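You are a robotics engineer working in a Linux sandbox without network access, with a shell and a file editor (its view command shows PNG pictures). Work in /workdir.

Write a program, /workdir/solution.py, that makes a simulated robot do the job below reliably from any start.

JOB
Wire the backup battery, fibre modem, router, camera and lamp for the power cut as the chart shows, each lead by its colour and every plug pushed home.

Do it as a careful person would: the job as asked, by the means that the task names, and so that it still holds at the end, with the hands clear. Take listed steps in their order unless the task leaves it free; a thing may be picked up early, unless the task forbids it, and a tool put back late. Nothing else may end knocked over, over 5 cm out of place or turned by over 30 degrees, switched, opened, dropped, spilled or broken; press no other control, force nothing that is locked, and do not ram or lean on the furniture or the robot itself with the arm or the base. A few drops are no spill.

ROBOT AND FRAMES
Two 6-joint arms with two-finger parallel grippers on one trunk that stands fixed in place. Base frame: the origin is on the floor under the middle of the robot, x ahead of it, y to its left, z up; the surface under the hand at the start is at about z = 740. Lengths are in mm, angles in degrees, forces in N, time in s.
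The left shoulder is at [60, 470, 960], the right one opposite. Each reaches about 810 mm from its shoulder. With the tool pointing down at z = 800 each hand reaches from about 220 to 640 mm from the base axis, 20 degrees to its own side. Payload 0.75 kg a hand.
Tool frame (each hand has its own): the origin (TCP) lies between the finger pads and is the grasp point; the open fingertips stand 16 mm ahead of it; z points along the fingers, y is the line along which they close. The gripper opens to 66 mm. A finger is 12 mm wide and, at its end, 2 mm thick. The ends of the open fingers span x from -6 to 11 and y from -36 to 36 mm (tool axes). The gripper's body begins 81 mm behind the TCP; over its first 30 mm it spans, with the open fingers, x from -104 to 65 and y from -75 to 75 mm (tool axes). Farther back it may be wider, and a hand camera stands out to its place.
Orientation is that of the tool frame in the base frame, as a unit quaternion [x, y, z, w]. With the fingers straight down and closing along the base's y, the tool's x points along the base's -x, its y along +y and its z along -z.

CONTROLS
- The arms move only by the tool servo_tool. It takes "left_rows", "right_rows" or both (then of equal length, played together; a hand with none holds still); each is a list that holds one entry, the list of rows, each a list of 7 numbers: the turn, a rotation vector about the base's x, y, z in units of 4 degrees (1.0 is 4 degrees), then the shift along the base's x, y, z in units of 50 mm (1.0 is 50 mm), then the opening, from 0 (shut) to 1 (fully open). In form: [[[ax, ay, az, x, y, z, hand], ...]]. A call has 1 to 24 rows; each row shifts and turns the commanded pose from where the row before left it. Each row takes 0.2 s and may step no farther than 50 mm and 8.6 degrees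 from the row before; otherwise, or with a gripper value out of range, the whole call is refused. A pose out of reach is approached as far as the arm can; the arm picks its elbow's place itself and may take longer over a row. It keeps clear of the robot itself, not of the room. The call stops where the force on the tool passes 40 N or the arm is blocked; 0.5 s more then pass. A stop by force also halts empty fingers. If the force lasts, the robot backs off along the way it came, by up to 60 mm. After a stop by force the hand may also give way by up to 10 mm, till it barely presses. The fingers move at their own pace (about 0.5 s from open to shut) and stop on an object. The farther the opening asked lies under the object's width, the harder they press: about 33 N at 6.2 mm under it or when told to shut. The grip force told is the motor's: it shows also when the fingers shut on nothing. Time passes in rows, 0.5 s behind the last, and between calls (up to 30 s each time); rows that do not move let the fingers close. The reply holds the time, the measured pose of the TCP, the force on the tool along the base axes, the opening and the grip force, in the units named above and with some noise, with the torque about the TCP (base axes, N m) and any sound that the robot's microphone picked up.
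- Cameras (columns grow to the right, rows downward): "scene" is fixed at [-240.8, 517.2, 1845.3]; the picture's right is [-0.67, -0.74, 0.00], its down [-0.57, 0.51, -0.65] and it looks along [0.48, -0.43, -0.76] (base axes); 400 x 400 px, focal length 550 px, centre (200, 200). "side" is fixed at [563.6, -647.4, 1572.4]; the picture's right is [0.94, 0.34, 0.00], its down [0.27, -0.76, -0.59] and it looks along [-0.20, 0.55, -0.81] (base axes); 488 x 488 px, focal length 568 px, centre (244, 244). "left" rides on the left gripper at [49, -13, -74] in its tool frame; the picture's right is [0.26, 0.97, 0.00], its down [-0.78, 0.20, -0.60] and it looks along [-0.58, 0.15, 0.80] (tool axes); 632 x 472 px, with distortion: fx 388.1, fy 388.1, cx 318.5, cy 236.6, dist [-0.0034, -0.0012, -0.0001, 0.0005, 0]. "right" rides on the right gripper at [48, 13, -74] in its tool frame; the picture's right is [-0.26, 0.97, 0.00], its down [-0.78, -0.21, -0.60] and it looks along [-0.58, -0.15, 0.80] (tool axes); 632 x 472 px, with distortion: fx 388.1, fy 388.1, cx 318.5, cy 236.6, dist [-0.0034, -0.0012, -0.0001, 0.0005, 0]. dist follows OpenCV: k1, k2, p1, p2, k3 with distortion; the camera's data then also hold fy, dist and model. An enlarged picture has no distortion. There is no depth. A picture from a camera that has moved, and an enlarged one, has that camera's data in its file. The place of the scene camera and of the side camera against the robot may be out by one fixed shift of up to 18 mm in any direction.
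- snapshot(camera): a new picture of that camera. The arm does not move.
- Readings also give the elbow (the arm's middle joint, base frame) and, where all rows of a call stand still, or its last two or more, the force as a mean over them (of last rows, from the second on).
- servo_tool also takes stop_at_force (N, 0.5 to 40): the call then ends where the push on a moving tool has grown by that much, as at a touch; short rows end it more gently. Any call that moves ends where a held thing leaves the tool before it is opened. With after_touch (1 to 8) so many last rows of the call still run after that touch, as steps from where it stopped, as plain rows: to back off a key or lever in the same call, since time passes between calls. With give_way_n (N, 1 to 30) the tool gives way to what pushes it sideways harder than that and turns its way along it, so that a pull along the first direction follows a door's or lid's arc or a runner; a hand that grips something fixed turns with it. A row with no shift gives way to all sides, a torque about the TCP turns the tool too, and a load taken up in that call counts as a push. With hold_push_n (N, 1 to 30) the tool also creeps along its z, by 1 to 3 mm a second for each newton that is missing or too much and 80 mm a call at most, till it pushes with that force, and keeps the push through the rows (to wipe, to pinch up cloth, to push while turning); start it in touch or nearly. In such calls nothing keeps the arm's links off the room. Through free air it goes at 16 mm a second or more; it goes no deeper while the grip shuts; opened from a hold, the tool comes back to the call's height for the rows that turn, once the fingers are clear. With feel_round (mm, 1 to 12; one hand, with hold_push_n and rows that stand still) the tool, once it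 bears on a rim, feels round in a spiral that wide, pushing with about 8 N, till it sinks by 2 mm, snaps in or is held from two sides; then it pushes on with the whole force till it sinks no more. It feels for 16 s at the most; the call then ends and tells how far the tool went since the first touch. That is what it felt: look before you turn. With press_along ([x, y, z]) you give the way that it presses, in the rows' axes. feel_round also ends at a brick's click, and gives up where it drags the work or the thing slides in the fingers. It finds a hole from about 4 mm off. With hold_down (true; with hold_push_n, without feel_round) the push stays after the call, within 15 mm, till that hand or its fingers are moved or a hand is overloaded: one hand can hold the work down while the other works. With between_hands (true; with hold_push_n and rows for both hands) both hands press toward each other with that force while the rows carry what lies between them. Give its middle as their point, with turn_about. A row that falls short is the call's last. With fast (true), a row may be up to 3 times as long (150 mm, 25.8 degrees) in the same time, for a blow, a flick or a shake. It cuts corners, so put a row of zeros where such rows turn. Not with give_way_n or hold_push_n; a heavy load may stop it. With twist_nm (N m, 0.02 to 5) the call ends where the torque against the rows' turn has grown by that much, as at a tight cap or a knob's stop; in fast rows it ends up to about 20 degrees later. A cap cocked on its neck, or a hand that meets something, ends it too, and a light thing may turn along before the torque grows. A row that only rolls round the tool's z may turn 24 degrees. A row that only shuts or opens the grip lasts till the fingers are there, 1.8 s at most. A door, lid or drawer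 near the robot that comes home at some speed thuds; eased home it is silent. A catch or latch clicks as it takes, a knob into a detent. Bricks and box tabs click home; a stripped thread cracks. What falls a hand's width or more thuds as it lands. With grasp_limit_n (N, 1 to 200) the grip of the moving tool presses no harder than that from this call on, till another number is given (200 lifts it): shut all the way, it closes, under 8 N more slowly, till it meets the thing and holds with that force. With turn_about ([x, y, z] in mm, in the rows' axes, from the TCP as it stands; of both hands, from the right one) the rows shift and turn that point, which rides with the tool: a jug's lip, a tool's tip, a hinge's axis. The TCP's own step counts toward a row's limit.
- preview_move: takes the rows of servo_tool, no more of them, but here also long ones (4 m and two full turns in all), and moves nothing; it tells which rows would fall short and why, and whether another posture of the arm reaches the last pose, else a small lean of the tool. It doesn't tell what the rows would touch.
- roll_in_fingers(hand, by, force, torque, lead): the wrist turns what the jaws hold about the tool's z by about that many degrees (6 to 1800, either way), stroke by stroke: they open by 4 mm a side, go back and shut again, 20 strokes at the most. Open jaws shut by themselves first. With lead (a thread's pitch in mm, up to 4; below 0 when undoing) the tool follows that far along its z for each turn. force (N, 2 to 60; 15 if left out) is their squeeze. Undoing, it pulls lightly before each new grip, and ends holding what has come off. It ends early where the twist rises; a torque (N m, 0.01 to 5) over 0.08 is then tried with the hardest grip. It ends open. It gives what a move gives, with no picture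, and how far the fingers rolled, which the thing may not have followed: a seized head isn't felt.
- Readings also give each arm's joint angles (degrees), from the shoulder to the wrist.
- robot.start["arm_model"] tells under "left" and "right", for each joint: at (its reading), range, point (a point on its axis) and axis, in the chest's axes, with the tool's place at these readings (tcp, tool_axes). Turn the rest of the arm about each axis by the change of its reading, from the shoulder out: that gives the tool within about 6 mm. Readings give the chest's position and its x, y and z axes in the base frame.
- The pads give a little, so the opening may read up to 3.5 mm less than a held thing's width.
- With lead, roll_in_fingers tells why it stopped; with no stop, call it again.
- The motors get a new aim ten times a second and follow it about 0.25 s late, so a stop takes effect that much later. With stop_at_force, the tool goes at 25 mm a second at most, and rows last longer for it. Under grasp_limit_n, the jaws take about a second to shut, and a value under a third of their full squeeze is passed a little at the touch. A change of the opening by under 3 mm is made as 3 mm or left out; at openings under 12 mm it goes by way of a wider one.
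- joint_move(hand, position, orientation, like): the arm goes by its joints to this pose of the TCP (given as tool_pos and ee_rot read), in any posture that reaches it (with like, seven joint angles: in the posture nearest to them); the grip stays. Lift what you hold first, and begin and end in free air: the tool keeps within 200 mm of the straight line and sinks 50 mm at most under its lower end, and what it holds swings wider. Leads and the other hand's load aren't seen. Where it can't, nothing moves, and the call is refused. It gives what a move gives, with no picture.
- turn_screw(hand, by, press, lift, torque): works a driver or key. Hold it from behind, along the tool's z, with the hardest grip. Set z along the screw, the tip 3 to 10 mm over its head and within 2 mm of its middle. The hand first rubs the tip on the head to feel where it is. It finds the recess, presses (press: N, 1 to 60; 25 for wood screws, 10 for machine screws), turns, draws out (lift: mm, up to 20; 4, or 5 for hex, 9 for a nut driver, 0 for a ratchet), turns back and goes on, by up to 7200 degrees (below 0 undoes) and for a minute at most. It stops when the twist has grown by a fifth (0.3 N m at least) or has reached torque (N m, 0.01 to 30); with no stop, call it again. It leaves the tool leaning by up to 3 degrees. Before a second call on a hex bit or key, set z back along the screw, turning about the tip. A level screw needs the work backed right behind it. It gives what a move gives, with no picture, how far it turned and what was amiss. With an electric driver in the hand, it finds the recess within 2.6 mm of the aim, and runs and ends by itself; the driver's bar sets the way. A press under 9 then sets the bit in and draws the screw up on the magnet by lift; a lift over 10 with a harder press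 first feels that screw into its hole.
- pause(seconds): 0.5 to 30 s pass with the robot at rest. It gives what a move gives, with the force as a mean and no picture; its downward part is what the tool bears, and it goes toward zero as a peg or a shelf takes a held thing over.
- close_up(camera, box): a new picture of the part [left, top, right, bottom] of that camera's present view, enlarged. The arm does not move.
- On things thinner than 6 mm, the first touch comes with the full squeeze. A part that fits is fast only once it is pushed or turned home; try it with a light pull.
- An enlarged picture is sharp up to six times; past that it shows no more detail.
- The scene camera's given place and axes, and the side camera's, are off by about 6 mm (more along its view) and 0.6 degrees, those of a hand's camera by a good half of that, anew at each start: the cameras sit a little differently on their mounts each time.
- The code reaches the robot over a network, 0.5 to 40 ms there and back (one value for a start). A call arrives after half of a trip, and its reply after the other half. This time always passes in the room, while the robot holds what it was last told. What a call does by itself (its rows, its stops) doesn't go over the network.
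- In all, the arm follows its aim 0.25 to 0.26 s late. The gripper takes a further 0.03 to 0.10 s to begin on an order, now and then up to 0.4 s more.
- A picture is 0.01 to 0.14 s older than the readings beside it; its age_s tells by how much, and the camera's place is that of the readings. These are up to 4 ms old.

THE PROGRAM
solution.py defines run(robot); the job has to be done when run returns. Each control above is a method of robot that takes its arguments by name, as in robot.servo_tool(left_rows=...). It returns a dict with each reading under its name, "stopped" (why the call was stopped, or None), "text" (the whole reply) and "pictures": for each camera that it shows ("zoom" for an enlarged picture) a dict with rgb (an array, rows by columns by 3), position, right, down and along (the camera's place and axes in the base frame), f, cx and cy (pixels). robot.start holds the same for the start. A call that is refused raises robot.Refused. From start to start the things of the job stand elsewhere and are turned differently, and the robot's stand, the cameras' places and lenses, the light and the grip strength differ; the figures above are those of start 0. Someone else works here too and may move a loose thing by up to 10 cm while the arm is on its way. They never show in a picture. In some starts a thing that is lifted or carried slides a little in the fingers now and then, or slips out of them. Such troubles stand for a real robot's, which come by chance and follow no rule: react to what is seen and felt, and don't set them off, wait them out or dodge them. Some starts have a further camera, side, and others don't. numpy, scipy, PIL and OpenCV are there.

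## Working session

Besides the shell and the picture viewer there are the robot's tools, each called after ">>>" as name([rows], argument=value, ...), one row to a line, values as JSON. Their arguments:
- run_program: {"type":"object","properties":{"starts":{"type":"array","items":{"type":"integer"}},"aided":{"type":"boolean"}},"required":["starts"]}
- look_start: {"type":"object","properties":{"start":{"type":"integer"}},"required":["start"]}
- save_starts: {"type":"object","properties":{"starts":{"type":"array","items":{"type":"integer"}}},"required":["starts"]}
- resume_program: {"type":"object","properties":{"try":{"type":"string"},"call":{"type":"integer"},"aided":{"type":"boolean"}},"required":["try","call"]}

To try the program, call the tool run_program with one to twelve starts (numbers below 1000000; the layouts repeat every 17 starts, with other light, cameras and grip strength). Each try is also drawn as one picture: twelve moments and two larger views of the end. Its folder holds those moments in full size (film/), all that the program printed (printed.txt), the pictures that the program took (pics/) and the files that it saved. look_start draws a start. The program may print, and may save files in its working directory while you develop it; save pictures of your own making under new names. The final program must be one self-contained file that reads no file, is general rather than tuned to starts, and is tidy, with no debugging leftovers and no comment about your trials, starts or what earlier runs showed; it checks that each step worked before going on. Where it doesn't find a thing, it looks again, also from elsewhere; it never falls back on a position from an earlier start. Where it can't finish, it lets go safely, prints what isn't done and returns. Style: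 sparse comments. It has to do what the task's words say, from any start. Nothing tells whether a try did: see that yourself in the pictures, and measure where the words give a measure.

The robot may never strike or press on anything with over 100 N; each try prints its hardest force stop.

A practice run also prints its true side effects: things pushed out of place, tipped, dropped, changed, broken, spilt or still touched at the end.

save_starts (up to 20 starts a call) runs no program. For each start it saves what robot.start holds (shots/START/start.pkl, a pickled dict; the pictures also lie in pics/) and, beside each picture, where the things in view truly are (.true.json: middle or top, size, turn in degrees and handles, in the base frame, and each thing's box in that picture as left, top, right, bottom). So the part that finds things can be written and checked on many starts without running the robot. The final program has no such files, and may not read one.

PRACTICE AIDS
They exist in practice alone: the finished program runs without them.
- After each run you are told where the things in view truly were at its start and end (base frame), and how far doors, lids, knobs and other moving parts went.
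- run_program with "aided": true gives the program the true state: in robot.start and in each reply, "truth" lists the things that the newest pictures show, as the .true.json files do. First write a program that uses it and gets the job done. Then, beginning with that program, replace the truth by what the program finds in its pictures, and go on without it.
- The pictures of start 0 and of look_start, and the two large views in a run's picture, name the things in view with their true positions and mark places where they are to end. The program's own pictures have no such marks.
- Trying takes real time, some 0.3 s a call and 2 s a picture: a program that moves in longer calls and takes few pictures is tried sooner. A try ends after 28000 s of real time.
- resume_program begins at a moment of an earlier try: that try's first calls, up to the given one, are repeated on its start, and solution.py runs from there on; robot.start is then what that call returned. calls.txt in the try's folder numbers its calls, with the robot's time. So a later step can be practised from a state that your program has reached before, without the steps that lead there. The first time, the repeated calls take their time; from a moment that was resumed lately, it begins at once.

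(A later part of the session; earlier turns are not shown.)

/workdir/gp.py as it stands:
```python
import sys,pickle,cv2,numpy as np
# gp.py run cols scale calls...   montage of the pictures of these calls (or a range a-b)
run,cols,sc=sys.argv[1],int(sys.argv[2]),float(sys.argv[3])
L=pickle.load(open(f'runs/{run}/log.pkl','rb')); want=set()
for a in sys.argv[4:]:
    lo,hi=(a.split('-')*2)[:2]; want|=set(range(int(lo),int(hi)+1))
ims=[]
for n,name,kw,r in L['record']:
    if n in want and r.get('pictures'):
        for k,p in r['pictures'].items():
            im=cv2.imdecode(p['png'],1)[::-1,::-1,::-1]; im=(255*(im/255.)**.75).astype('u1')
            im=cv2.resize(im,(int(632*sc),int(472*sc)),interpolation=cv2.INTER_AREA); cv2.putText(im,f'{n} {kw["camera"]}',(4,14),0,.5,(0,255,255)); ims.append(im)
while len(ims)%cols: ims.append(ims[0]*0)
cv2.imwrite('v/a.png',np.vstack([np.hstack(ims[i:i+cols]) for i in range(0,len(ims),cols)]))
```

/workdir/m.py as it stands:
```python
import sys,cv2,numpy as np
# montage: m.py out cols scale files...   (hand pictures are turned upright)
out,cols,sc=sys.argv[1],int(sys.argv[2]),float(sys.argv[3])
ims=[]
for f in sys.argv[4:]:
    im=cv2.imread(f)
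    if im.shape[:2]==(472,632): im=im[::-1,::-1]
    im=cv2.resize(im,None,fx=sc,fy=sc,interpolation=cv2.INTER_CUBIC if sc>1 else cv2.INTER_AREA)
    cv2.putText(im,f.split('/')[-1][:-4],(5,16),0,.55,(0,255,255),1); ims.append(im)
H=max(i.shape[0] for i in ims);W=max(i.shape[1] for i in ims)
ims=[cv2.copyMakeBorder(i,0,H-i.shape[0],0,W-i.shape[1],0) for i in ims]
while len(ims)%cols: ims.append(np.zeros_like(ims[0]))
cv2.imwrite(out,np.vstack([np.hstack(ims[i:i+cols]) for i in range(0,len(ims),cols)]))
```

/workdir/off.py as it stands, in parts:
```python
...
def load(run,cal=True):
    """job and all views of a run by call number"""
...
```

>>> run_program(starts=[11,13,14,15,16,17,18,19,20,21,22,23])

```text
start 11: the program ran to its end; ended at 12304 s after 7064 calls; force stops 17, the hardest at 54 N; side effects: none; picture: runs/019_start11/film.png
truly, at the start (base frame, mm): yellow lead middle [390.0, -30.0, 744.0]; yellow plug middle [392.0, 154.0, 746.0], turned -5.0 degrees; yellow plug middle [425.0, -210.0, 747.0], turned -160.0 degrees; white lead middle [403.0, -324.0, 743.0]; white plug middle [407.0, -122.0, 745.0], turned 1.0 degrees; white plug middle [396.0, -523.0, 744.0], turned 179.0 degrees; black lead middle [309.0, -91.0, 746.0]; black plug middle [345.0, 105.0, 746.0], turned -19.0 degrees; black plug middle [329.0, -291.0, 746.0], turned -168.0 degrees; green lead middle [305.0, -269.0, 743.0]; green plug middle [349.0, -47.0, 745.0], turned -14.0 degrees; green plug middle [267.0, -490.0, 744.0], turned 173.0 degrees; red lead middle [306.0, -36.0, 743.0]; red plug middle [261.0, 209.0, 746.0], turned 11.0 degrees; red plug middle [362.0, -278.0, 746.0], turned -169.0 degrees; blue lead middle [293.0, -126.0, 744.0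]
truly, at the end (base frame, mm): yellow lead middle [350.0, 101.0, 761.0]; yellow plug middle [429.0, 198.0, 780.0], turned -90.0 degrees; yellow plug middle [429.0, 60.0, 780.0], turned -88.0 degrees; white lead middle [361.0, -250.0, 756.0]; white plug middle [427.0, -207.0, 779.0], turned -94.0 degrees; white plug middle [427.0, -382.0, 780.0], turned -95.0 degrees; black lead middle [355.0, -101.0, 762.0]; black plug middle [427.0, 15.0, 780.0], turned -91.0 degrees; black plug middle [427.0, -163.0, 780.0], turned -87.0 degrees; green lead middle [358.0, -206.0, 766.0]; green plug middle [427.0, -253.0, 780.0], turned -94.0 degrees; green plug middle [424.0, -281.0, 749.0], turned -128.0 degrees; red lead middle [355.0, -12.0, 754.0]; red plug middle [427.0, 152.0, 779.0], turned -88.0 degrees; red plug middle [427.0, -116.0, 780.0], turned -89.0 degrees; blue lead middle [350.0, -235.0, 752.0]

start 13: the program ran to its end; ended at 1615 s after 1130 calls; force stops 1, the hardest at 40 N; side effects: none; picture: runs/019_start13/film.png
truly, at the start (base frame, mm): yellow lead middle [444.0, -15.0, 743.0]; yellow plug middle [452.0, 169.0, 746.0], turned -5.0 degrees; yellow plug middle [456.0, -199.0, 746.0], turned -171.0 degrees; white lead middle [441.0, -231.0, 743.0]; white plug middle [467.0, -31.0, 745.0], turned -10.0 degrees; white plug middle [423.0, -430.0, 744.0], turned 177.0 degrees; black lead middle [396.0, -130.0, 743.0]; black plug middle [340.0, 65.0, 746.0], turned 16.0 degrees; black plug middle [449.0, -327.0, 746.0], turned -165.0 degrees; green lead middle [330.0, -331.0, 743.0]; green plug middle [338.0, -105.0, 745.0], turned -2.0 degrees; green plug middle [321.0, -555.0, 744.0], turned -178.0 degrees; red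 lead middle [264.0, -85.0, 743.0]; red plug middle [238.0, 163.0, 746.0], turned 4.0 degrees; red plug middle [291.0, -332.0, 746.0], turned -174.0 degrees; blue lead middle [295.0, -199.0, 743.0]
truly, at the end (base frame, mm): yellow lead middle [387.0, 124.0, 761.0]; yellow plug middle [479.0, 198.0, 780.0], turned -91.0 degrees; yellow plug middle [479.0, 61.0, 780.0], turned -90.0 degrees; white lead middle [393.0, -267.0, 761.0]; white plug middle [477.0, -208.0, 780.0], turned -92.0 degrees; white plug middle [477.0, -383.0, 781.0], turned -91.0 degrees; black lead middle [386.0, -96.0, 759.0]; black plug middle [478.0, 15.0, 780.0], turned -90.0 degrees; black plug middle [478.0, -162.0, 780.0], turned -89.0 degrees; green lead middle [372.0, -364.0, 760.0]; green plug middle [477.0, -254.0, 780.0], turned -90.0 degrees; green plug middle [476.0, -478.0, 781.0], turned -91.0 degrees; red lead middle [365.0, 19.0, 758.0]; red plug middle [477.0, 153.0, 780.0], turned -91.0 degrees; red plug middle [478.0, -116.0, 780.0], turned -90.0 degrees; blue lead middle [360.0, -182.0, 757.0]

start 14: the program ran to its end; ended at 2252 s after 1385 calls; force stops 1, the hardest at 40 N; side effects: none; picture: runs/019_start14/film.png
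truly, at the start (base frame, mm): yellow lead middle [433.0, 83.0, 743.0]; yellow plug middle [439.0, 268.0, 746.0], turned -2.0 degrees; yellow plug middle [424.0, -102.0, 746.0], turned 178.0 degrees; white lead middle [422.0, -236.0, 743.0]; white plug middle [385.0, -37.0, 745.0], turned 14.0 degrees; white plug middle [453.0, -433.0, 744.0], turned -171.0 degrees; black lead middle [321.0, 35.0, 744.0]; black plug middle [336.0, 238.0, 746.0], turned -4.0 degrees; black plug middle [305.0, -167.0, 746.0], turned 177.0 degrees; green lead middle [396.0, -48.0, 743.0]; green plug middle [450.0, 172.0, 745.0], turned -13.0 degrees; green plug middle [337.0, -264.0, 744.0], turned 165.0 degrees; red lead middle [323.0, 80.0, 743.0]; red plug middle [303.0, 328.0, 746.0], turned 4.0 degrees; red plug middle [341.0, -168.0, 746.0], turned -176.0 degrees; blue lead middle [269.0, -196.0, 743.0]
truly, at the end (base frame, mm): yellow lead middle [421.0, 197.0, 811.0]; yellow plug middle [479.0, 298.0, 780.0], turned -88.0 degrees; yellow plug middle [479.0, 161.0, 780.0], turned -90.0 degrees; white lead middle [382.0, -204.0, 761.0]; white plug middle [477.0, -108.0, 780.0], turned -91.0 degrees; white plug middle [477.0, -283.0, 780.0], turned -90.0 degrees; black lead middle [388.0, 48.0, 767.0]; black plug middle [472.0, 158.0, 755.0], turned -91.0 degrees; black plug middle [478.0, -62.0, 780.0], turned -90.0 degrees; green lead middle [383.0, -250.0, 756.0]; green plug middle [477.0, -154.0, 780.0], turned -91.0 degrees; green plug middle [476.0, -379.0, 780.0], turned -86.0 degrees; red lead middle [400.0, 99.0, 768.0]; red plug middle [477.0, 252.0, 780.0], turned -89.0 degrees; red plug middle [478.0, -16.0, 780.0], turned -89.0 degrees; blue lead middle [360.0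, -85.0, 757.0]

start 15: the program ran to its end; ended at 2053 s after 1358 calls; force stops 1, the hardest at 40 N; side effects: none; picture: runs/019_start15/film.png
truly, at the start (base frame, mm): yellow lead middle [399.0, 75.0, 743.0]; yellow plug middle [377.0, 259.0, 746.0], turned 5.0 degrees; yellow plug middle [435.0, -106.0, 746.0], turned -164.0 degrees; white lead middle [445.0, -214.0, 743.0]; white plug middle [448.0, -12.0, 745.0], turned -1.0 degrees; white plug middle [440.0, -414.0, 744.0], turned 179.0 degrees; black lead middle [359.0, 9.0, 744.0]; black plug middle [338.0, 211.0, 746.0], turned 2.0 degrees; black plug middle [367.0, -193.0, 746.0], turned 175.0 degrees; green lead middle [345.0, -96.0, 744.0]; green plug middle [325.0, 129.0, 745.0], turned 5.0 degrees; green plug middle [367.0, -319.0, 744.0], turned -173.0 degrees; red lead middle [340.0, -85.0, 743.0]; red plug middle [375.0, 159.0, 746.0], turned 0.0 degrees; red plug middle [300.0, -329.0, 746.0], turned -180.0 degrees; blue lead middle [237.0, -146.0, 743.0]
truly, at the end (base frame, mm): yellow lead middle [386.0, 178.0, 763.0]; yellow plug middle [479.0, 248.0, 780.0], turned -90.0 degrees; yellow plug middle [479.0, 111.0, 780.0], turned -89.0 degrees; white lead middle [415.0, -206.0, 760.0]; white plug middle [476.0, -159.0, 780.0], turned -87.0 degrees; white plug middle [477.0, -333.0, 780.0], turned -92.0 degrees; black lead middle [444.0, -33.0, 771.0]; black plug middle [477.0, 65.0, 781.0], turned 89.0 degrees; black plug middle [477.0, -112.0, 781.0], turned -89.0 degrees; green lead middle [413.0, -266.0, 767.0]; green plug middle [477.0, -203.0, 780.0], turned -94.0 degrees; green plug middle [477.0, -428.0, 780.0], turned -92.0 degrees; red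 lead middle [369.0, 58.0, 757.0]; red plug middle [478.0, 202.0, 780.0], turned -90.0 degrees; red plug middle [477.0, -66.0, 780.0], turned -89.0 degrees; blue lead middle [360.0, -136.0, 758.0]

start 16: the program ran to its end; ended at 3563 s after 2167 calls; force stops 3, the hardest at 40 N; side effects: none; picture: runs/019_start16/film.png
truly, at the start (base frame, mm): yellow lead middle [495.0, 21.0, 743.0]; yellow plug middle [487.0, 206.0, 746.0], turned 1.0 degrees; yellow plug middle [503.0, -164.0, 746.0], turned -177.0 degrees; white lead middle [465.0, -277.0, 744.0]; white plug middle [518.0, -83.0, 746.0], turned -23.0 degrees; white plug middle [426.0, -473.0, 744.0], turned 170.0 degrees; black lead middle [478.0, -93.0, 745.0]; black plug middle [532.0, 102.0, 746.0], turned -9.0 degrees; black plug middle [417.0, -286.0, 746.0], turned 169.0 degrees; green lead middle [367.0, -266.0, 743.0]; green plug middle [379.0, -40.0, 745.0], turned -3.0 degrees; green plug middle [352.0, -490.0, 744.0], turned 177.0 degrees; red lead middle [460.0, -84.0, 743.0]; red plug middle [457.0, 164.0, 746.0], turned 0.0 degrees; red plug middle [465.0, -332.0, 746.0], turned -172.0 degrees; blue lead middle [346.0, -124.0, 743.0]
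truly, at the end (base frame, mm): yellow lead middle [444.0, 160.0, 759.0]; yellow plug middle [529.0, 248.0, 780.0], turned -91.0 degrees; yellow plug middle [529.0, 111.0, 780.0], turned -90.0 degrees; white lead middle [414.0, -113.0, 745.0]; white plug middle [392.0, 88.0, 748.0], turned -3.0 degrees; white plug middle [428.0, -312.0, 746.0], turned -44.0 degrees; black lead middle [420.0, -17.0, 757.0]; black plug middle [461.0, 155.0, 746.0], turned 160.0 degrees; black plug middle [527.0, -112.0, 780.0], turned 90.0 degrees; green lead middle [423.0, -315.0, 758.0]; green plug middle [527.0, -204.0, 780.0], turned -90.0 degrees; green plug middle [527.0, -428.0, 779.0], turned -90.0 degrees; red lead middle [441.0, 43.0, 765.0]; red plug middle [527.0, 202.0, 780.0], turned -90.0 degrees; red plug middle [527.0, -66.0, 780.0], turned 90.0 degrees; blue lead middle [423.0, -145.0, 761.0]

start 17: the program ran to its end; ended at 1618 s after 1095 calls; force stops 3, the hardest at 40 N; side effects: none; picture: runs/019_start17/film.png
truly, at the start (base frame, mm): yellow lead middle [422.0, 44.0, 743.0]; yellow plug middle [397.0, 228.0, 746.0], turned 7.0 degrees; yellow plug middle [463.0, -135.0, 746.0], turned -160.0 degrees; white lead middle [426.0, -112.0, 743.0]; white plug middle [401.0, 89.0, 745.0], turned 8.0 degrees; white plug middle [454.0, -309.0, 744.0], turned -171.0 degrees; black lead middle [361.0, -13.0, 743.0]; black plug middle [346.0, 189.0, 746.0], turned 4.0 degrees; black plug middle [372.0, -216.0, 746.0], turned -176.0 degrees; green lead middle [321.0, -222.0, 743.0]; green plug middle [322.0, 4.0, 745.0], turned 0.0 degrees; green plug middle [318.0, -447.0, 744.0], turned 180.0 degrees; red lead middle [286.0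, 9.0, 743.0]; red plug middle [280.0, 257.0, 746.0], turned 1.0 degrees; red plug middle [269.0, -238.0, 746.0], turned 169.0 degrees; blue lead middle [299.0, -136.0, 743.0]
truly, at the end (base frame, mm): yellow lead middle [442.0, 172.0, 773.0]; yellow plug middle [479.0, 298.0, 780.0], turned -88.0 degrees; yellow plug middle [479.0, 161.0, 780.0], turned -89.0 degrees; white lead middle [391.0, -171.0, 760.0]; white plug middle [477.0, -108.0, 780.0], turned -91.0 degrees; white plug middle [477.0, -283.0, 780.0], turned -90.0 degrees; black lead middle [436.0, 1.0, 759.0]; black plug middle [477.0, 115.0, 781.0], turned 80.0 degrees; black plug middle [478.0, -62.0, 780.0], turned -89.0 degrees; green lead middle [372.0, -265.0, 758.0]; green plug middle [477.0, -154.0, 780.0], turned -90.0 degrees; green plug middle [476.0, -378.0, 780.0], turned -91.0 degrees; red lead middle [365.0, 120.0, 758.0]; red plug middle [478.0, 252.0, 780.0], turned -90.0 degrees; red plug middle [477.0, -16.0, 779.0], turned -90.0 degrees; blue lead middle [360.0, -84.0, 757.0]

start 18: the program ran to its end; ended at 1049 s after 764 calls; force stops 9, the hardest at 61 N; side effects: none; picture: runs/019_start18/film.png
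truly, at the start (base frame, mm): yellow lead middle [426.0, 21.0, 743.0]; yellow plug middle [397.0, 203.0, 746.0], turned 9.0 degrees; yellow plug middle [454.0, -162.0, 746.0], turned -171.0 degrees; white lead middle [375.0, -182.0, 743.0]; white plug middle [379.0, 20.0, 745.0], turned -1.0 degrees; white plug middle [370.0, -382.0, 744.0], turned 179.0 degrees; black lead middle [333.0, -37.0, 743.0]; black plug middle [308.0, 165.0, 746.0], turned 7.0 degrees; black plug middle [355.0, -239.0, 746.0], turned -173.0 degrees; green lead middle [325.0, -175.0, 743.0]; green plug middle [341.0, 50.0, 745.0], turned -8.0 degrees; green plug middle [319.0, -399.0, 744.0], turned 179.0 degrees; red lead middle [381.0, 77.0, 743.0]; red plug middle [349.0, 323.0, 746.0], turned 7.0 degrees; red plug middle [411.0, -170.0, 746.0], turned -173.0 degrees; blue lead middle [288.0, 14.0, 743.0]
truly, at the end (base frame, mm): yellow lead middle [387.0, 228.0, 760.0]; yellow plug middle [479.0, 298.0, 780.0], turned -90.0 degrees; yellow plug middle [479.0, 161.0, 780.0], turned -90.0 degrees; white lead middle [412.0, -133.0, 752.0]; white plug middle [411.0, 65.0, 746.0], turned -1.0 degrees; white plug middle [476.0, -283.0, 779.0], turned -89.0 degrees; black lead middle [328.0, -37.0, 743.0]; black plug middle [307.0, 164.0, 746.0], turned 6.0 degrees; black plug middle [338.0, -240.0, 746.0], turned -173.0 degrees; green lead middle [325.0, -175.0, 743.0]; green plug middle [341.0, 50.0, 745.0], turned -8.0 degrees; green plug middle [319.0, -399.0, 744.0], turned 179.0 degrees; red lead middle [431.0, 57.0, 764.0]; red plug middle [477.0, 251.0, 780.0], turned -88.0 degrees; red plug middle [477.0, -15.0, 780.0], turned -92.0 degrees; blue lead middle [288.0, 14.0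, 743.0]

start 19: the program ran to its end; ended at 2366 s after 1573 calls; force stops 3, the hardest at 40 N; side effects: none; picture: runs/019_start19/film.png
truly, at the start (base frame, mm): yellow lead middle [436.0, 79.0, 744.0]; yellow plug middle [415.0, 263.0, 746.0], turned 7.0 degrees; yellow plug middle [449.0, -106.0, 748.0], turned -177.0 degrees; white lead middle [459.0, -144.0, 743.0]; white plug middle [457.0, 58.0, 745.0], turned -3.0 degrees; white plug middle [466.0, -344.0, 744.0], turned -177.0 degrees; black lead middle [377.0, 99.0, 743.0]; black plug middle [381.0, 303.0, 746.0], turned -1.0 degrees; black plug middle [375.0, -104.0, 746.0], turned -177.0 degrees; green lead middle [402.0, -127.0, 743.0]; green plug middle [377.0, 98.0, 749.0], turned 7.0 degrees; green plug middle [421.0, -351.0, 744.0], turned -176.0 degrees; red lead middle [324.0, 19.0, 743.0]; red plug middle [286.0, 265.0, 746.0], turned 8.0 degrees; red plug middle [385.0, -220.0, 746.0], turned -154.0 degrees; blue lead middle [369.0, -71.0, 743.0]
truly, at the end (base frame, mm): yellow lead middle [412.0, 182.0, 774.0]; yellow plug middle [479.0, 298.0, 780.0], turned -88.0 degrees; yellow plug middle [479.0, 160.0, 780.0], turned -88.0 degrees; white lead middle [390.0, -170.0, 762.0]; white plug middle [477.0, -109.0, 780.0], turned -88.0 degrees; white plug middle [473.0, -282.0, 779.0], turned -94.0 degrees; black lead middle [385.0, 6.0, 758.0]; black plug middle [477.0, 115.0, 780.0], turned -90.0 degrees; black plug middle [473.0, -63.0, 778.0], turned -87.0 degrees; green lead middle [421.0, -203.0, 769.0]; green plug middle [473.0, -149.0, 779.0], turned -105.0 degrees; green plug middle [477.0, -378.0, 780.0], turned -91.0 degrees; red lead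 middle [365.0, 119.0, 759.0]; red plug middle [478.0, 252.0, 780.0], turned -90.0 degrees; red plug middle [478.0, -16.0, 780.0], turned -91.0 degrees; blue lead middle [362.0, -87.0, 757.0]

start 20: the program ran to its end; ended at 991 s after 715 calls; force stops 7, the hardest at 62 N; side effects: none; picture: runs/019_start20/film.png
truly, at the start (base frame, mm): yellow lead middle [515.0, 51.0, 743.0]; yellow plug middle [509.0, 236.0, 746.0], turned 2.0 degrees; yellow plug middle [518.0, -134.0, 746.0], turned 179.0 degrees; white lead middle [427.0, -144.0, 743.0]; white plug middle [443.0, 58.0, 745.0], turned -5.0 degrees; white plug middle [409.0, -343.0, 744.0], turned 175.0 degrees; black lead middle [493.0, -72.0, 743.0]; black plug middle [503.0, 131.0, 746.0], turned -5.0 degrees; black plug middle [467.0, -273.0, 746.0], turned 168.0 degrees; green lead middle [438.0, -229.0, 743.0]; green plug middle [466.0, -5.0, 745.0], turned -5.0 degrees; green plug middle [389.0, -448.0, 744.0], turned 164.0 degrees; red lead middle [406.0, -10.0, 743.0]; red plug middle [417.0, 238.0, 746.0], turned -3.0 degrees; red plug middle [394.0, -259.0, 746.0], turned 177.0 degrees; blue lead middle [296.0, -68.0, 743.0]
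truly, at the end (base frame, mm): yellow lead middle [515.0, 51.0, 743.0]; yellow plug middle [509.0, 236.0, 746.0], turned 2.0 degrees; yellow plug middle [518.0, -134.0, 746.0], turned 179.0 degrees; white lead middle [419.0, -143.0, 743.0]; white plug middle [443.0, 57.0, 745.0], turned -5.0 degrees; white plug middle [386.0, -340.0, 744.0], turned 172.0 degrees; black lead middle [489.0, -87.0, 774.0]; black plug middle [527.0, 64.0, 780.0], turned -88.0 degrees; black plug middle [526.0, -112.0, 780.0], turned -89.0 degrees; green lead middle [424.0, -316.0, 759.0]; green plug middle [526.0, -204.0, 780.0], turned -90.0 degrees; green plug middle [527.0, -428.0, 779.0], turned -90.0 degrees; red lead middle [407.0, -3.0, 743.0]; red plug middle [417.0, 245.0, 746.0], turned -3.0 degrees; red plug middle [387.0, -251.0, 746.0], turned 173.0 degrees; blue lead middle [296.0, -68.0, 743.0]

start 21: the program ran to its end; ended at 2314 s after 1426 calls; force stops 1, the hardest at 40 N; side effects: none; picture: runs/019_start21/film.png
truly, at the start (base frame, mm): yellow lead middle [402.0, 75.0, 746.0]; yellow plug middle [450.0, 247.0, 746.0], turned -2.0 degrees; yellow plug middle [289.0, -65.0, 748.0], turned 130.0 degrees; white lead middle [431.0, -110.0, 744.0]; white plug middle [458.0, 88.0, 748.0], turned 0.0 degrees; white plug middle [387.0, -304.0, 744.0], turned 172.0 degrees; black lead middle [451.0, -43.0, 745.0]; black plug middle [457.0, 157.0, 746.0], turned 4.0 degrees; black plug middle [413.0, -242.0, 746.0], turned 170.0 degrees; green lead middle [376.0, -143.0, 743.0]; green plug middle [390.0, 83.0, 745.0], turned -4.0 degrees; green plug middle [360.0, -367.0, 744.0], turned 176.0 degrees; red lead middle [304.0, 10.0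, 743.0]; red plug middle [317.0, 258.0, 746.0], turned -3.0 degrees; red plug middle [288.0, -239.0, 746.0], turned 177.0 degrees; blue lead middle [315.0, -82.0, 743.0]
truly, at the end (base frame, mm): yellow lead middle [387.0, 228.0, 761.0]; yellow plug middle [479.0, 298.0, 780.0], turned -90.0 degrees; yellow plug middle [479.0, 161.0, 780.0], turned -89.0 degrees; white lead middle [419.0, -149.0, 763.0]; white plug middle [477.0, -108.0, 780.0], turned -92.0 degrees; white plug middle [477.0, -282.0, 780.0], turned -92.0 degrees; black lead middle [430.0, -4.0, 750.0]; black plug middle [479.0, 171.0, 746.0], turned -20.0 degrees; black plug middle [477.0, -62.0, 780.0], turned -89.0 degrees; green lead middle [373.0, -265.0, 759.0]; green plug middle [477.0, -154.0, 780.0], turned -90.0 degrees; green plug middle [477.0, -378.0, 780.0], turned -90.0 degrees; red lead middle [365.0, 117.0, 759.0]; red plug middle [478.0, 252.0, 780.0], turned -90.0 degrees; red plug middle [478.0, -16.0, 780.0], turned -90.0 degrees; blue lead middle [360.0, -87.0, 757.0]

start 22: the program ran to its end; ended at 1842 s after 1186 calls; force stops 1, the hardest at 41 N; side effects: none; picture: runs/019_start22/film.png
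truly, at the start (base frame, mm): yellow lead middle [484.0, 171.0, 743.0]; yellow plug middle [472.0, 354.0, 746.0], turned 7.0 degrees; yellow plug middle [472.0, -13.0, 746.0], turned 176.0 degrees; white lead middle [500.0, -178.0, 743.0]; white plug middle [520.0, 23.0, 745.0], turned -9.0 degrees; white plug middle [484.0, -377.0, 744.0], turned 174.0 degrees; black lead middle [463.0, 121.0, 744.0]; black plug middle [433.0, 321.0, 746.0], turned 2.0 degrees; black plug middle [471.0, -79.0, 746.0], turned 170.0 degrees; green lead middle [431.0, -64.0, 743.0]; green plug middle [381.0, 157.0, 745.0], turned 12.0 degrees; green plug middle [471.0, -284.0, 744.0], turned -170.0 degrees; red lead middle [353.0, 31.0, 744.0]; red plug middle [356.0, 278.0, 746.0], turned -3.0 degrees; red plug middle [302.0, -207.0, 746.0], turned 151.0 degrees; blue lead middle [326.0, -53.0, 743.0]
truly, at the end (base frame, mm): yellow lead middle [441.0, 314.0, 759.0]; yellow plug middle [529.0, 398.0, 780.0], turned -90.0 degrees; yellow plug middle [529.0, 261.0, 780.0], turned -89.0 degrees; white lead middle [431.0, -96.0, 759.0]; white plug middle [527.0, -8.0, 780.0], turned -90.0 degrees; white plug middle [527.0, -183.0, 779.0], turned -89.0 degrees; black lead middle [484.0, 222.0, 762.0]; black plug middle [527.0, 215.0, 781.0], turned -86.0 degrees; black plug middle [529.0, 135.0, 746.0], turned 176.0 degrees; green lead middle [423.0, -168.0, 759.0]; green plug middle [527.0, -54.0, 780.0], turned -90.0 degrees; green plug middle [527.0, -278.0, 780.0], turned -90.0 degrees; red lead middle [415.0, 219.0, 758.0]; red plug middle [527.0, 352.0, 780.0], turned -89.0 degrees; red plug middle [528.0, 84.0, 780.0], turned -90.0 degrees; blue lead middle [410.0, 17.0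, 758.0]

start 23: the program ran to its end; ended at 1561 s after 1100 calls; force stops 0; side effects: none; picture: runs/019_start23/film.png
truly, at the start (base frame, mm): yellow lead middle [367.0, -42.0, 744.0]; yellow plug middle [309.0, 133.0, 746.0], turned 10.0 degrees; yellow plug middle [430.0, -215.0, 746.0], turned -165.0 degrees; white lead middle [453.0, -283.0, 743.0]; white plug middle [452.0, -81.0, 745.0], turned 0.0 degrees; white plug middle [451.0, -482.0, 744.0], turned 180.0 degrees; black lead middle [389.0, -87.0, 744.0]; black plug middle [378.0, 115.0, 746.0], turned 10.0 degrees; black plug middle [403.0, -288.0, 746.0], turned -165.0 degrees; green lead middle [360.0, -223.0, 744.0]; green plug middle [466.0, -28.0, 745.0], turned -42.0 degrees; green plug middle [308.0, -439.0, 744.0], turned 171.0 degrees; red lead middle [280.0, 32.0, 743.0]; red plug middle [320.0, 277.0, 746.0], turned -10.0 degrees; red plug middle [238.0, -213.0, 746.0], turned 170.0 degrees; blue lead middle [322.0, -24.0, 743.0]
truly, at the end (base frame, mm): yellow lead middle [394.0, 160.0, 761.0]; yellow plug middle [479.0, 248.0, 780.0], turned -90.0 degrees; yellow plug middle [479.0, 111.0, 780.0], turned -89.0 degrees; white lead middle [385.0, -238.0, 758.0]; white plug middle [477.0, -158.0, 780.0], turned -90.0 degrees; white plug middle [477.0, -333.0, 780.0], turned -90.0 degrees; black lead middle [397.0, -57.0, 760.0]; black plug middle [478.0, 65.0, 780.0], turned -87.0 degrees; black plug middle [478.0, -112.0, 780.0], turned -92.0 degrees; green lead middle [373.0, -314.0, 760.0]; green plug middle [477.0, -204.0, 780.0], turned -90.0 degrees; green plug middle [477.0, -428.0, 781.0], turned -90.0 degrees; red lead middle [364.0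, 70.0, 758.0]; red plug middle [477.0, 202.0, 779.0], turned -90.0 degrees; red plug middle [477.0, -66.0, 779.0], turned -90.0 degrees; blue lead middle [360.0, -133.0, 757.0]
```

```bash
cd /workdir; python3 sm.py 019 > /tmp/sm.txt; grep -c . /tmp/sm.txt; grep == /tmp/sm.txt; for s in 18 20; do python3 sm.py 019_start$s | cut -c1-200 | head -14; done
```

```text
786
== 019_start11 yyyyyyywgywbwwrryBBBBBBBBBBbBBBBBBBBBBBBBBBBBBBBBBBBBBBBBBBBBBBBBBBBBBBBBBBBBBBBBBBBBBBBBBBBBBBBBBBBBBBBBBBBBBBBBBBBBBBBBBBBBBBBBBBBBBBBBBBBBBBBBBBBBBBBBBB t15775 calls 7064 gaps -1.3..0.6
== 019_start13 yyybbwwwwwrrBBgg t2158 calls 1130 gaps -1.4..1.2
== 019_start14 ggyywwbrrBBbbbbbbbbb t2806 calls 1385 gaps -0.7..1.6
== 019_start15 wwwwwyyggggrrbbbBBBBB t2939 calls 1358 gaps -1.2..1.2
== 019_start16 yyyyyrrwwwwbbwwbbggBBwwbbwwbwbwwbwbwwbbww t3995 calls 2167 gaps -1.0..0.8
== 019_start17 yywwwbbbbbbggBBrr t2048 calls 1095 gaps -1.1..1.3
== 019_start18 yyrrwww t1497 calls 764 gaps -1.0..1.5
== 019_start19 yyywwggbbBBBbrrgbbb t3052 calls 1573 gaps -1.3..2.4
== 019_start20 bbggggw t1422 calls 715 gaps -1.2..0.3
== 019_start21 wwwyyybggBBrrbbbbbbb t2588 calls 1426 gaps -1.5..0.9
== 019_start22 yywwgggbrrBBbb t2256 calls 1186 gaps -1.7..0.3
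== 019_start23 yybbwwwggggBBrr t2109 calls 1100 gaps -0.7..1.1
== 019_start18 yyrrwww t1497 calls 764 gaps -1.0..1.5
   85 FIB yel c2 l 12,25,0;6 i83 p56 g12.9 h97 s0.9* F22 x-0.2
   201 FIB red c2 l 12,25,0;6 i96 p93 g10.5 h91 s0.2* F22 x0.7
   314 CAM whi c2 r 12,25,0;6 i87 p67 g11.8 h99 s0.1 F12 x-8.4 h97 s0.2 F12 x-8.2 !! 367 the white plug does not go in
    None:CAMERA5V
   399 BAC whi c11 r 9,25,0;6 i77 p71 g15.8 h77 s1.2 s0.4 F9 x-6.7 held-up F0 x-5.7 h78 s1.3 s0.7 F9 x-7.4 held-up F0 x-6.1 !! 470 the white plug does not go in
    None:BACKUPUSBA
   502 CAM whi c6 r 16,30,0;6 i85 p80 g11.8 h94 s0.5* F14 x-2.1 !! 555 the right arm was held up: out of reach
    !! 572 the right arm was held up: stopped in row 19 (right hand):
    !! 579 the right arm was held up: out of reach
    !! 580 the right arm was held up: stopped in row 20 (right hand):
    !! 581 the right arm was held up: stopped in row 5 (right hand): 
    !! 582 the right arm was held up: stopped in row 3 (right hand): 
    !! 583 the right arm was held up: stopped in row 3 (right hand): 
== 019_start20 bbggggw t1422 calls 715 gaps -1.2..0.3
   193 LAM gre c4 r 12,25,0;6 i94 p85 g11.8 h78 s0.4* F18 x0.3
   249 BAC gre c3 r 12,25,0;6 i85 p81 g15.8 h89 s1.3 s0.8 F12 x-4.9 held-up F0 x-5.0 h66 s1.5 s0.4 F12 x-6.6 held-up F0 x-6.0 !! 322 the green plug does not go in
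    None:BACKUPUSBB
   355 BAC gre c13 r 9,30,0;6 i69 p42 g15.8 h71 s7.8 s5.6 s5.0 !! 393 the right arm was held up: stopped in row 2 (right hand): 
    None:BACKUPUSBB
   419 BAC gre c10 r 16,35,0;3 i88 p85 g15.8 h95 s1.2 s0.5* F32 x-3.8 held-up F0 x-1.7 !! 475 the right arm was held up: out of reach
    !! 492 the right arm was held up: out of reach
    !! 493 the right arm was held up: out of reach
    !! 494 the right arm was held up: out of reach
    !! 495 the right arm was held up: out of reach
    !! 496 the right arm was held up: out of reach
   514 CAM whi c18 r 16,25,0;3 i81 !! 515 the right arm was held up: stopped in row 14 (right hand):
    !! 533 the right arm was held up: stopped in row 17 (right hand):
```

```bash
cd /workdir && python3 m.py v/a.png 3 0.55 runs/019_start{13,14,15,16,11,22}/chart.png
```

```text
(no output)
```

View /workdir/v/a.png

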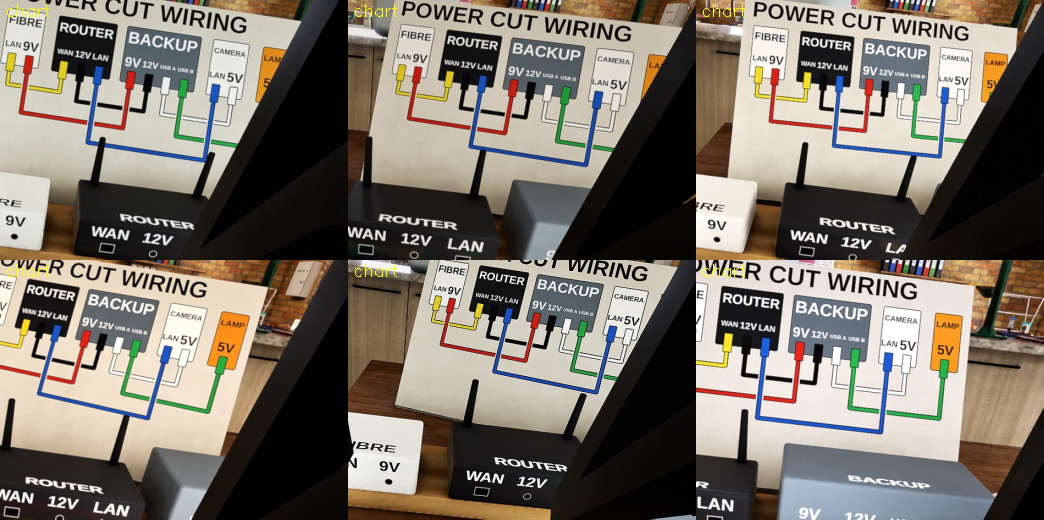

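```bash
cd /workdir && cat > lg.py <<'EOF'
import sys,pickle,numpy as np
np.set_printoptions(precision=1,suppress=True,linewidth=200)
# lg.py run a-b : command vs measured joints
L=pickle.load(open(f'runs/{sys.argv[1]}/log.pkl','rb')); a,b=map(int,sys.argv[2].split('-'))
R={n:(name,kw,r) for n,name,kw,r in L['record']}
for _,n,side,c,q,sag,F,w in L['log']:
    if a<=n<=b:
        name,kw,r=R[n]; rows=len(kw[side+'_rows'][0])
        extra=[l for l in r['text'].split('\n') if not l.startswith(('left_','right_','chest','clock','stops so far'))]
        print(n,side[0],rows,'q',np.degrees(q).round().astype(int),'c-q',np.degrees(c-q),'sag',np.degrees(sag) if '-s' in sys.argv else '','p',np.round(r[side+'_tool_pos']).astype(int),'F',F.round().astype(int),w,(' '.join(extra))[:int(sys.argv[3]) if len(sys.argv)>3 else 150])
EOF
python3 lg.py 019_start20 469-476 260;  python3 lg.py 019_start20 491-494 100;python3 lg.py 019_start18 552-556 260
```

```text
469 r 4 q [ 36  35 101 -56  24  92] c-q [-18.3   1.9  -4.6  11.1   4.7 -12.7] sag  p [ 525 -218  794] F [-3 -3  3] 15.8 right joints allow a turn about the tool's z of: [80.0, -260.0] heard: snap stopped in row 3 (right hand): the arm was blocked; the commanded pose is now the measured one
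470 r 3 q [ 37  36  98 -49  29  88] c-q [-12.6   2.3   0.8   6.5   1.1  -8.1] sag  p [ 524 -215  794] F [-13  -8   8] 15.8 right joints allow a turn about the tool's z of: [90.0, -260.0]
471 r 3 q [ 37  36  97 -49  28  88] c-q [-12.6   2.    1.2   6.4   1.5  -8. ] sag  p [ 526 -213  793] F [-7 -5  4] 29.9 right joints allow a turn about the tool's z of: [90.0, -260.0]
472 r 4 q [ 39  31 100 -43  31  84] c-q [-12.7  -0.3   3.6   5.4   1.2  -7.1] sag  p [ 506 -205  819] F [ 7  4 -6] 29.9 right joints allow a turn about the tool's z of: [90.0, -260.0]
473 r 18 q [27 46 62 19 76 32] c-q [-10.4   4.8  -3.1  -7.6  10.2  -2.1] sag  p [ 507 -174  842] F [-7 -3  2] 65.9 right joints allow a turn about the tool's z of: [140.0, -200.0]
475 r 10 q [ 45  63  16  14 115  59] c-q [ -8.2 -12.7  32.8  -6.   -5.8  -6. ] sag  p [413 -60 915] F [-5 -6  1] 65.9 right hand out of reach, approached as far as the arm can: row 9 (row 9: the arm is stretched; short by 9.0 mm and 1.0 degrees) right joints allow a turn about the tool's z of: [110.0, -230.0]
476 r 7 q [ 47  49  46  16 102  54] c-q [-10.1   0.    2.8  -8.5   7.4  -1.5] sag  p [368 -65 900] F [12 13  0] 65.9 right joints allow a turn about the tool's z of: [120.0, -220.0]
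491 l 24 q [ 24 -16 120   5  75  25] c-q [ 0.2  0.1  0.1 -1.2 -0.6  0.3] sag  p [296 342 991] F [ 5 -5  1] 65.5 left joints allow a turn about the tool's z of: [200.0, -150.0]
492 r 23 q [ 47  71  17 -13 101 -45] c-q [ -7.1  -9.5  29.4 -11.1 -27.7  -0.4] sag  p [482 -83 818] F [-2 -3  2] 65.9 right hand out of reach, approached as far as the arm can: row 19 (row 19: joint 2 at its end (1 is 
493 r 18 q [ 48  71  16 -12 103 -33] c-q [-13.6 -10.   16.8  12.1  -1.   75.8] sag  p [468 -70 827] F [-4 -6  3] 65.9 right hand out of reach, approached as far as the arm can: row 3 (row 3: joint 2 at its end (1 is at
494 r 16 q [ 50  71  15 -11 104 -23] c-q [-14.8  -9.7  17.9  11.4  -2.   66. ] sag  p [458 -60 835] F [-3 -6  2] 65.9 right hand out of reach, approached as far as the arm can: row 2 (row 2: joint 2 at its end (1 is at
552 l 9 q [51 39 64 15 92 51] c-q [ 0.3  0.4 -1.4  0.4  1.   0.3] sag  p [316  68 902] F [-7 10 -1] 65.9 left joints allow a turn about the tool's z of: [220.0, -120.0]
554 l 20 q [ 27 -15 120   0  76  28] c-q [-0.5  0.1  0.  -0.5  0.1 -0.3] sag  p [294 350 987] F [ 6 -4  0] 65.9 left joints allow a turn about the tool's z of: [200.0, -140.0]
555 r 24 q [ 48  70  20   1 100 -46] c-q [ -2.5  -9.7  25.1  -9.2 -19.2  -3.2] sag  p [437 -48 808] F [-12 -10   4] 65.2 right hand out of reach, approached as far as the arm can: row 22 (row 22: joint 2 at its end (1 is at the shoulder); short by 9.0 mm and 2.0 degrees) right joints allow a turn about the tool's z of: [220.0, -120.0]
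556 r 17 q [53 60 25 10 99 48] c-q [-12.5  -8.2  23.3   6.   -9.8  -9.2] sag  p [376  13 888] F [12 16  0] 65.8 right joints allow a turn about the tool's z of: [120.0, -220.0]
```

```bash
cd /workdir && grep -n "NOTE" runs/019_start20/dbg.txt | grep stopped | head -4 | cut -c1-220; python3 lg.py 019_start20 280-291 230 | sed 's/right joints allow[^]]*]//'
```

```text
165:  NOTE 289 462.8 stopped in row 3 (right hand): the arm was blocked; the commanded pose is now the measured one ['stopped in row 3 (right hand): the arm was blocked; the commanded pose is now the measured one']
191:  NOTE 320 496.0 stopped in row 3 (right hand): the arm was blocked; the commanded pose is now the measured one ['stopped in row 3 (right hand): the arm was blocked; the commanded pose is now the measured one']
233:  NOTE 393 599.9 stopped in row 2 (right hand): the arm was blocked; the commanded pose is now the measured one ['stopped in row 2 (right hand): the arm was blocked; the commanded pose is now the measured one']
279:  NOTE 469 699.7 stopped in row 3 (right hand): the arm was blocked; the commanded pose is now the measured one ['heard: snap', 'stopped in row 3 (right hand): the arm was blocked; the commanded pose is now the measu
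280 r 2 q [ 36  37  92 -32  36  69] c-q [-3.6  1.3 -1.6 -0.2  2.3 -1.2] sag  p [ 518 -213  795] F [-7  7  2] 15.8 
281 r 2 q [ 36  37  92 -32  37  69] c-q [-3.8  1.5 -1.8 -0.2  2.2 -1.2] sag  p [ 519 -213  795] F [-10   6   5] 15.8 
282 r 3 q [ 36  37  92 -33  36  71] c-q [-4.   1.  -1.3 -0.6  1.9 -0.6] sag  p [ 521 -213  794] F [-3 11  5] 15.8 
283 r 3 q [ 36  37  92 -33  36  70] c-q [-4.5  1.1 -1.7 -0.7  1.9 -0.5] sag  p [ 521 -213  794] F [-11   8   5] 15.8 
284 r 3 q [ 36  37  92 -33  36  71] c-q [-5.   1.1 -1.8 -1.   1.8 -0.7] sag  p [ 521 -213  794] F [-13   7   4] 15.8 
285 r 3 q [ 36  37  92 -33  36  71] c-q [-5.4  1.  -2.  -1.2  1.9 -0.8] sag  p [ 521 -213  794] F [-10  11   3] 15.8 
286 r 3 q [ 36  37  92 -33  36  70] c-q [-5.9  0.9 -2.1 -1.3  1.8 -0.7] sag  p [ 521 -213  794] F [-13  11   4] 15.8 
287 r 3 q [ 36  37  92 -33  35  70] c-q [-6.5  0.8 -2.3 -1.7  2.  -0.4] sag  p [ 523 -213  794] F [-13  11   0] 15.8 
288 r 3 q [ 36  37  92 -33  35  70] c-q [-7.1  0.9 -2.7 -1.7  2.  -0.7] sag  p [ 523 -212  794] F [-22   9   2] 15.8 
289 r 3 q [ 36  37  92 -33  35  70] c-q [-7.5  0.9 -3.  -2.2  1.9 -0.8] sag  p [ 522 -213  794] F [-3 -2  2] 15.8  stopped in row 3 (right hand): the arm was blocked; the commanded pose is now the measured one
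290 r 3 q [ 36  37  92 -33  35  71] c-q [-3.6  1.2 -1.5 -0.3  2.4 -0.9] sag  p [ 522 -213  794] F [-12  -5   4] 15.8 
291 r 9 q [ 40  33 101 -40  33  81] c-q [-3.8  0.1  0.6  1.5  2.2 -1.5] sag  p [ 480 -204  798] F [ 8  8 -4] 15.8 
```

```bash
cd /workdir && cat > t21.py <<'EOF'
import sys,pickle,numpy as np
np.set_printoptions(precision=1,suppress=True,linewidth=200)
for run in sys.argv[1:]:
    L=pickle.load(open(f'runs/{run}/log.pkl','rb'))
    R={n:(name,kw,r) for n,name,kw,r in L['record']}
    for side in('left','right'):
        out=[]
        for _,n,s,c,q,sag,F,w in L['log']:
            if s==side and n<900:
                if R[n][2]['stopped'] or 'out of reach' in R[n][2]['text']: out.append(f'[{n}{"S" if R[n][2]["stopped"] else "O"}]')
                elif len(R[n][1][side+'_rows'][0])>16 and (not out or out[-1][0]=='[' or n-last>45): out.append(f'{n}:{np.degrees(c-q)[0]:.1f}'); last=n
        print(run,side,' '.join(out[:26]))
EOF
python3 t21.py 019_start20 019_start18 019_start23 019_start17
```

```text
019_start20 left 18:0.3 82:-0.6 191:0.2 247:0.3 353:0.1 417:0.3 491:0.2
019_start20 right 44:-0.6 139:-0.1 192:-0.7 248:0.9 [289S] [320S] 323:-5.0 [393S] 396:-9.6 [469S] 473:-10.4 [475O] [492O] [493O] [494O] [495O] [496O] 513:-33.9 [515S] 516:-23.3 [533S] 534:-31.3 [536S] [537S] [538S] [539S]
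019_start18 left 22:-0.9 84:-0.9 143:0.6 200:-0.7 312:-0.6 397:-0.5 500:-0.6 554:-0.5
019_start18 right 56:0.1 142:-0.1 199:0.1 257:-0.8 313:-0.8 376:0.1 [438S] [468S] 479:-5.9 537:-5.8 [555O] 556:-12.5 [572S] [579O] [580S] [581S] [582S] [583S] [584S] [585S] [586S] [587S] [588O] [589O] [590O] [591O]
019_start23 left 24:0.1 85:-0.6 149:0.6 256:-1.0 413:0.1 476:-0.1 533:-0.0 614:-0.2 670:-0.2 741:0.1 883:-0.8
019_start23 right 57:0.5 148:0.1 205:-0.3 328:-0.6 383:-0.4 477:0.4 534:0.4 588:-0.0 673:-0.5 756:-0.4 829:-0.7
019_start17 left 16:0.4 84:-0.9 143:0.3 252:0.2 350:0.2 402:0.7 456:-0.9 [496S] 521:6.6 567:2.7 647:3.0 721:2.8 793:5.9 862:6.4
019_start17 right 1:0.5 55:0.7 142:0.4 197:0.1 255:-0.1 [294S] [325S] 353:0.3 403:-0.2 520:-0.2 588:-0.7 645:-0.4 738:-0.0 794:-0.4 847:0.1
```

```bash
cd /workdir && python3 lg.py 019_start20 260-279 0 | sed 's/sag//' | awk 'NR%2==1' | cut -c1-130; cat > t22.py <<'EOF'
import sys,pickle,numpy as np
np.set_printoptions(precision=2,suppress=True,linewidth=200)
for run in ['019_start23','019_start13','018_start9','018_start12']:
    L=pickle.load(open(f'runs/{run}/log.pkl','rb'))
    R={n:(name,kw,r) for n,name,kw,r in L['record']}
    stop=min([n for n in R if R[n][2].get('stopped')]+[9999])
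    for side in('left','right'):
        S=np.degrees([b[5] for a,b in zip(L['log'],L['log'][1:]) if a[2]==b[2]==side and a[1]<stop and a[7]>60])
        print(run,side,len(S),np.percentile(S,2,axis=0),np.median(S,0),np.percentile(S,98,axis=0))
EOF
python3 t22.py; python3 gp.py 019_start20 3 0.6 250-325; python3 - <<'EOF'
import cv2
a=cv2.imread('/workdir/v/a.png'); print(a.shape)
EOF
```

```text
260 r 7 q [ 39  40  83  30  38 -49] c-q [ 0.2 -1.3 -0.9 -2.2 -0.9  2.2]   p [460 -64 818] F [ 3  4 -5] 15.8 
263 r 4 q [ 42  31 103 -41  33  83] c-q [-2.   1.3 -1.4  1.3  2.1 -1.4]   p [ 470 -200  800] F [-2  4  2] 15.8 
265 r 2 q [ 38  35  97 -35  33  74] c-q [-2.9  1.3 -1.7  0.7  2.6 -1.4]   p [ 502 -210  794] F [-6  6  2] 15.8 
267 r 2 q [ 37  36  95 -34  33  72] c-q [-3.4  1.3 -1.7  0.6  2.5 -1.6]   p [ 510 -212  794] F [-6  7  2] 15.8 
269 r 2 q [ 36  36  95 -33  34  70] c-q [-3.6  1.3 -1.6  0.4  2.5 -1.4]   p [ 515 -213  794] F [-6  7  2] 15.8 
271 r 5 q [ 40  32 102 -40  33  82] c-q [-2.3  0.4 -0.2  0.9  2.6 -1.3]   p [ 478 -210  800] F [12 18 -4] 15.8 
273 r 2 q [ 38  35  97 -35  34  74] c-q [-3.4  1.4 -1.5  0.7  2.7 -1.5]   p [ 501 -213  792] F [-4  8  1] 15.8 
275 r 2 q [ 37  36  94 -33  35  71] c-q [-3.5  1.2 -1.5 -0.   2.5 -1.3]   p [ 510 -213  793] F [-5  7  1] 15.8 
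277 r 2 q [ 36  37  93 -33  36  70] c-q [-3.6  1.3 -1.6  0.   2.5 -1.2]   p [ 514 -213  794] F [-6  6  1] 15.8 
279 r 2 q [ 36  37  92 -32  36  69] c-q [-3.6  1.2 -1.5 -0.2  2.4 -1.1]   p [ 518 -213  795] F [-7  7  2] 15.8 
019_start23 left 96 [-0.72 -0.24 -4.2  -2.19 -1.93 -3.14] [-0.1   1.04 -1.2  -0.17  0.18 -0.24] [0.67 2.   0.01 2.64 2.08 2.08]
019_start23 right 125 [-0.64 -0.42 -3.   -1.54 -1.68 -2.43] [-0.08  0.56 -0.85 -0.04  0.05 -0.32] [0.72 1.57 0.11 1.92 1.58 1.87]
019_start13 left 21 [-0.46 -0.12 -2.6  -3.55 -1.7  -2.4 ] [ 0.06  0.76 -0.97 -0.14  0.14 -0.22] [ 0.66  1.21 -0.32  2.25  1.24  3.65]
019_start13 right 22 [-0.41 -0.32 -1.78 -2.33 -1.07 -2.41] [ 0.03  0.29 -0.72  0.03 -0.06  0.04] [ 0.64  0.95 -0.17  2.08  0.94  2.57]
018_start9 left 44 [-0.44 -0.43 -3.03 -2.25 -1.64 -2.07] [ 0.16  0.33 -0.81 -0.34  0.22  0.06] [ 0.48  1.07 -0.09  1.97  1.72  3.26]
018_start9 right 43 [-0.49 -0.37 -2.46 -1.83 -1.97 -2.71] [ 0.24  0.45 -0.67 -0.45  0.03  0.05] [0.66 1.   0.19 2.02 1.4  1.75]
018_start12 left 189 [-0.59 -1.15 -4.98 -1.22 -1.17 -2.21] [ 0.02 -0.14 -0.28 -0.27  0.17  0.01] [0.6  1.19 0.84 2.04 4.03 1.35]
018_start12 right 191 [-0.45 -0.46 -4.6  -1.6  -2.42 -2.18] [ 0.25  0.96 -1.16 -0.45  0.18  0.2 ] [1.   1.96 0.62 1.82 2.29 1.62]
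(283, 1137, 3)
```

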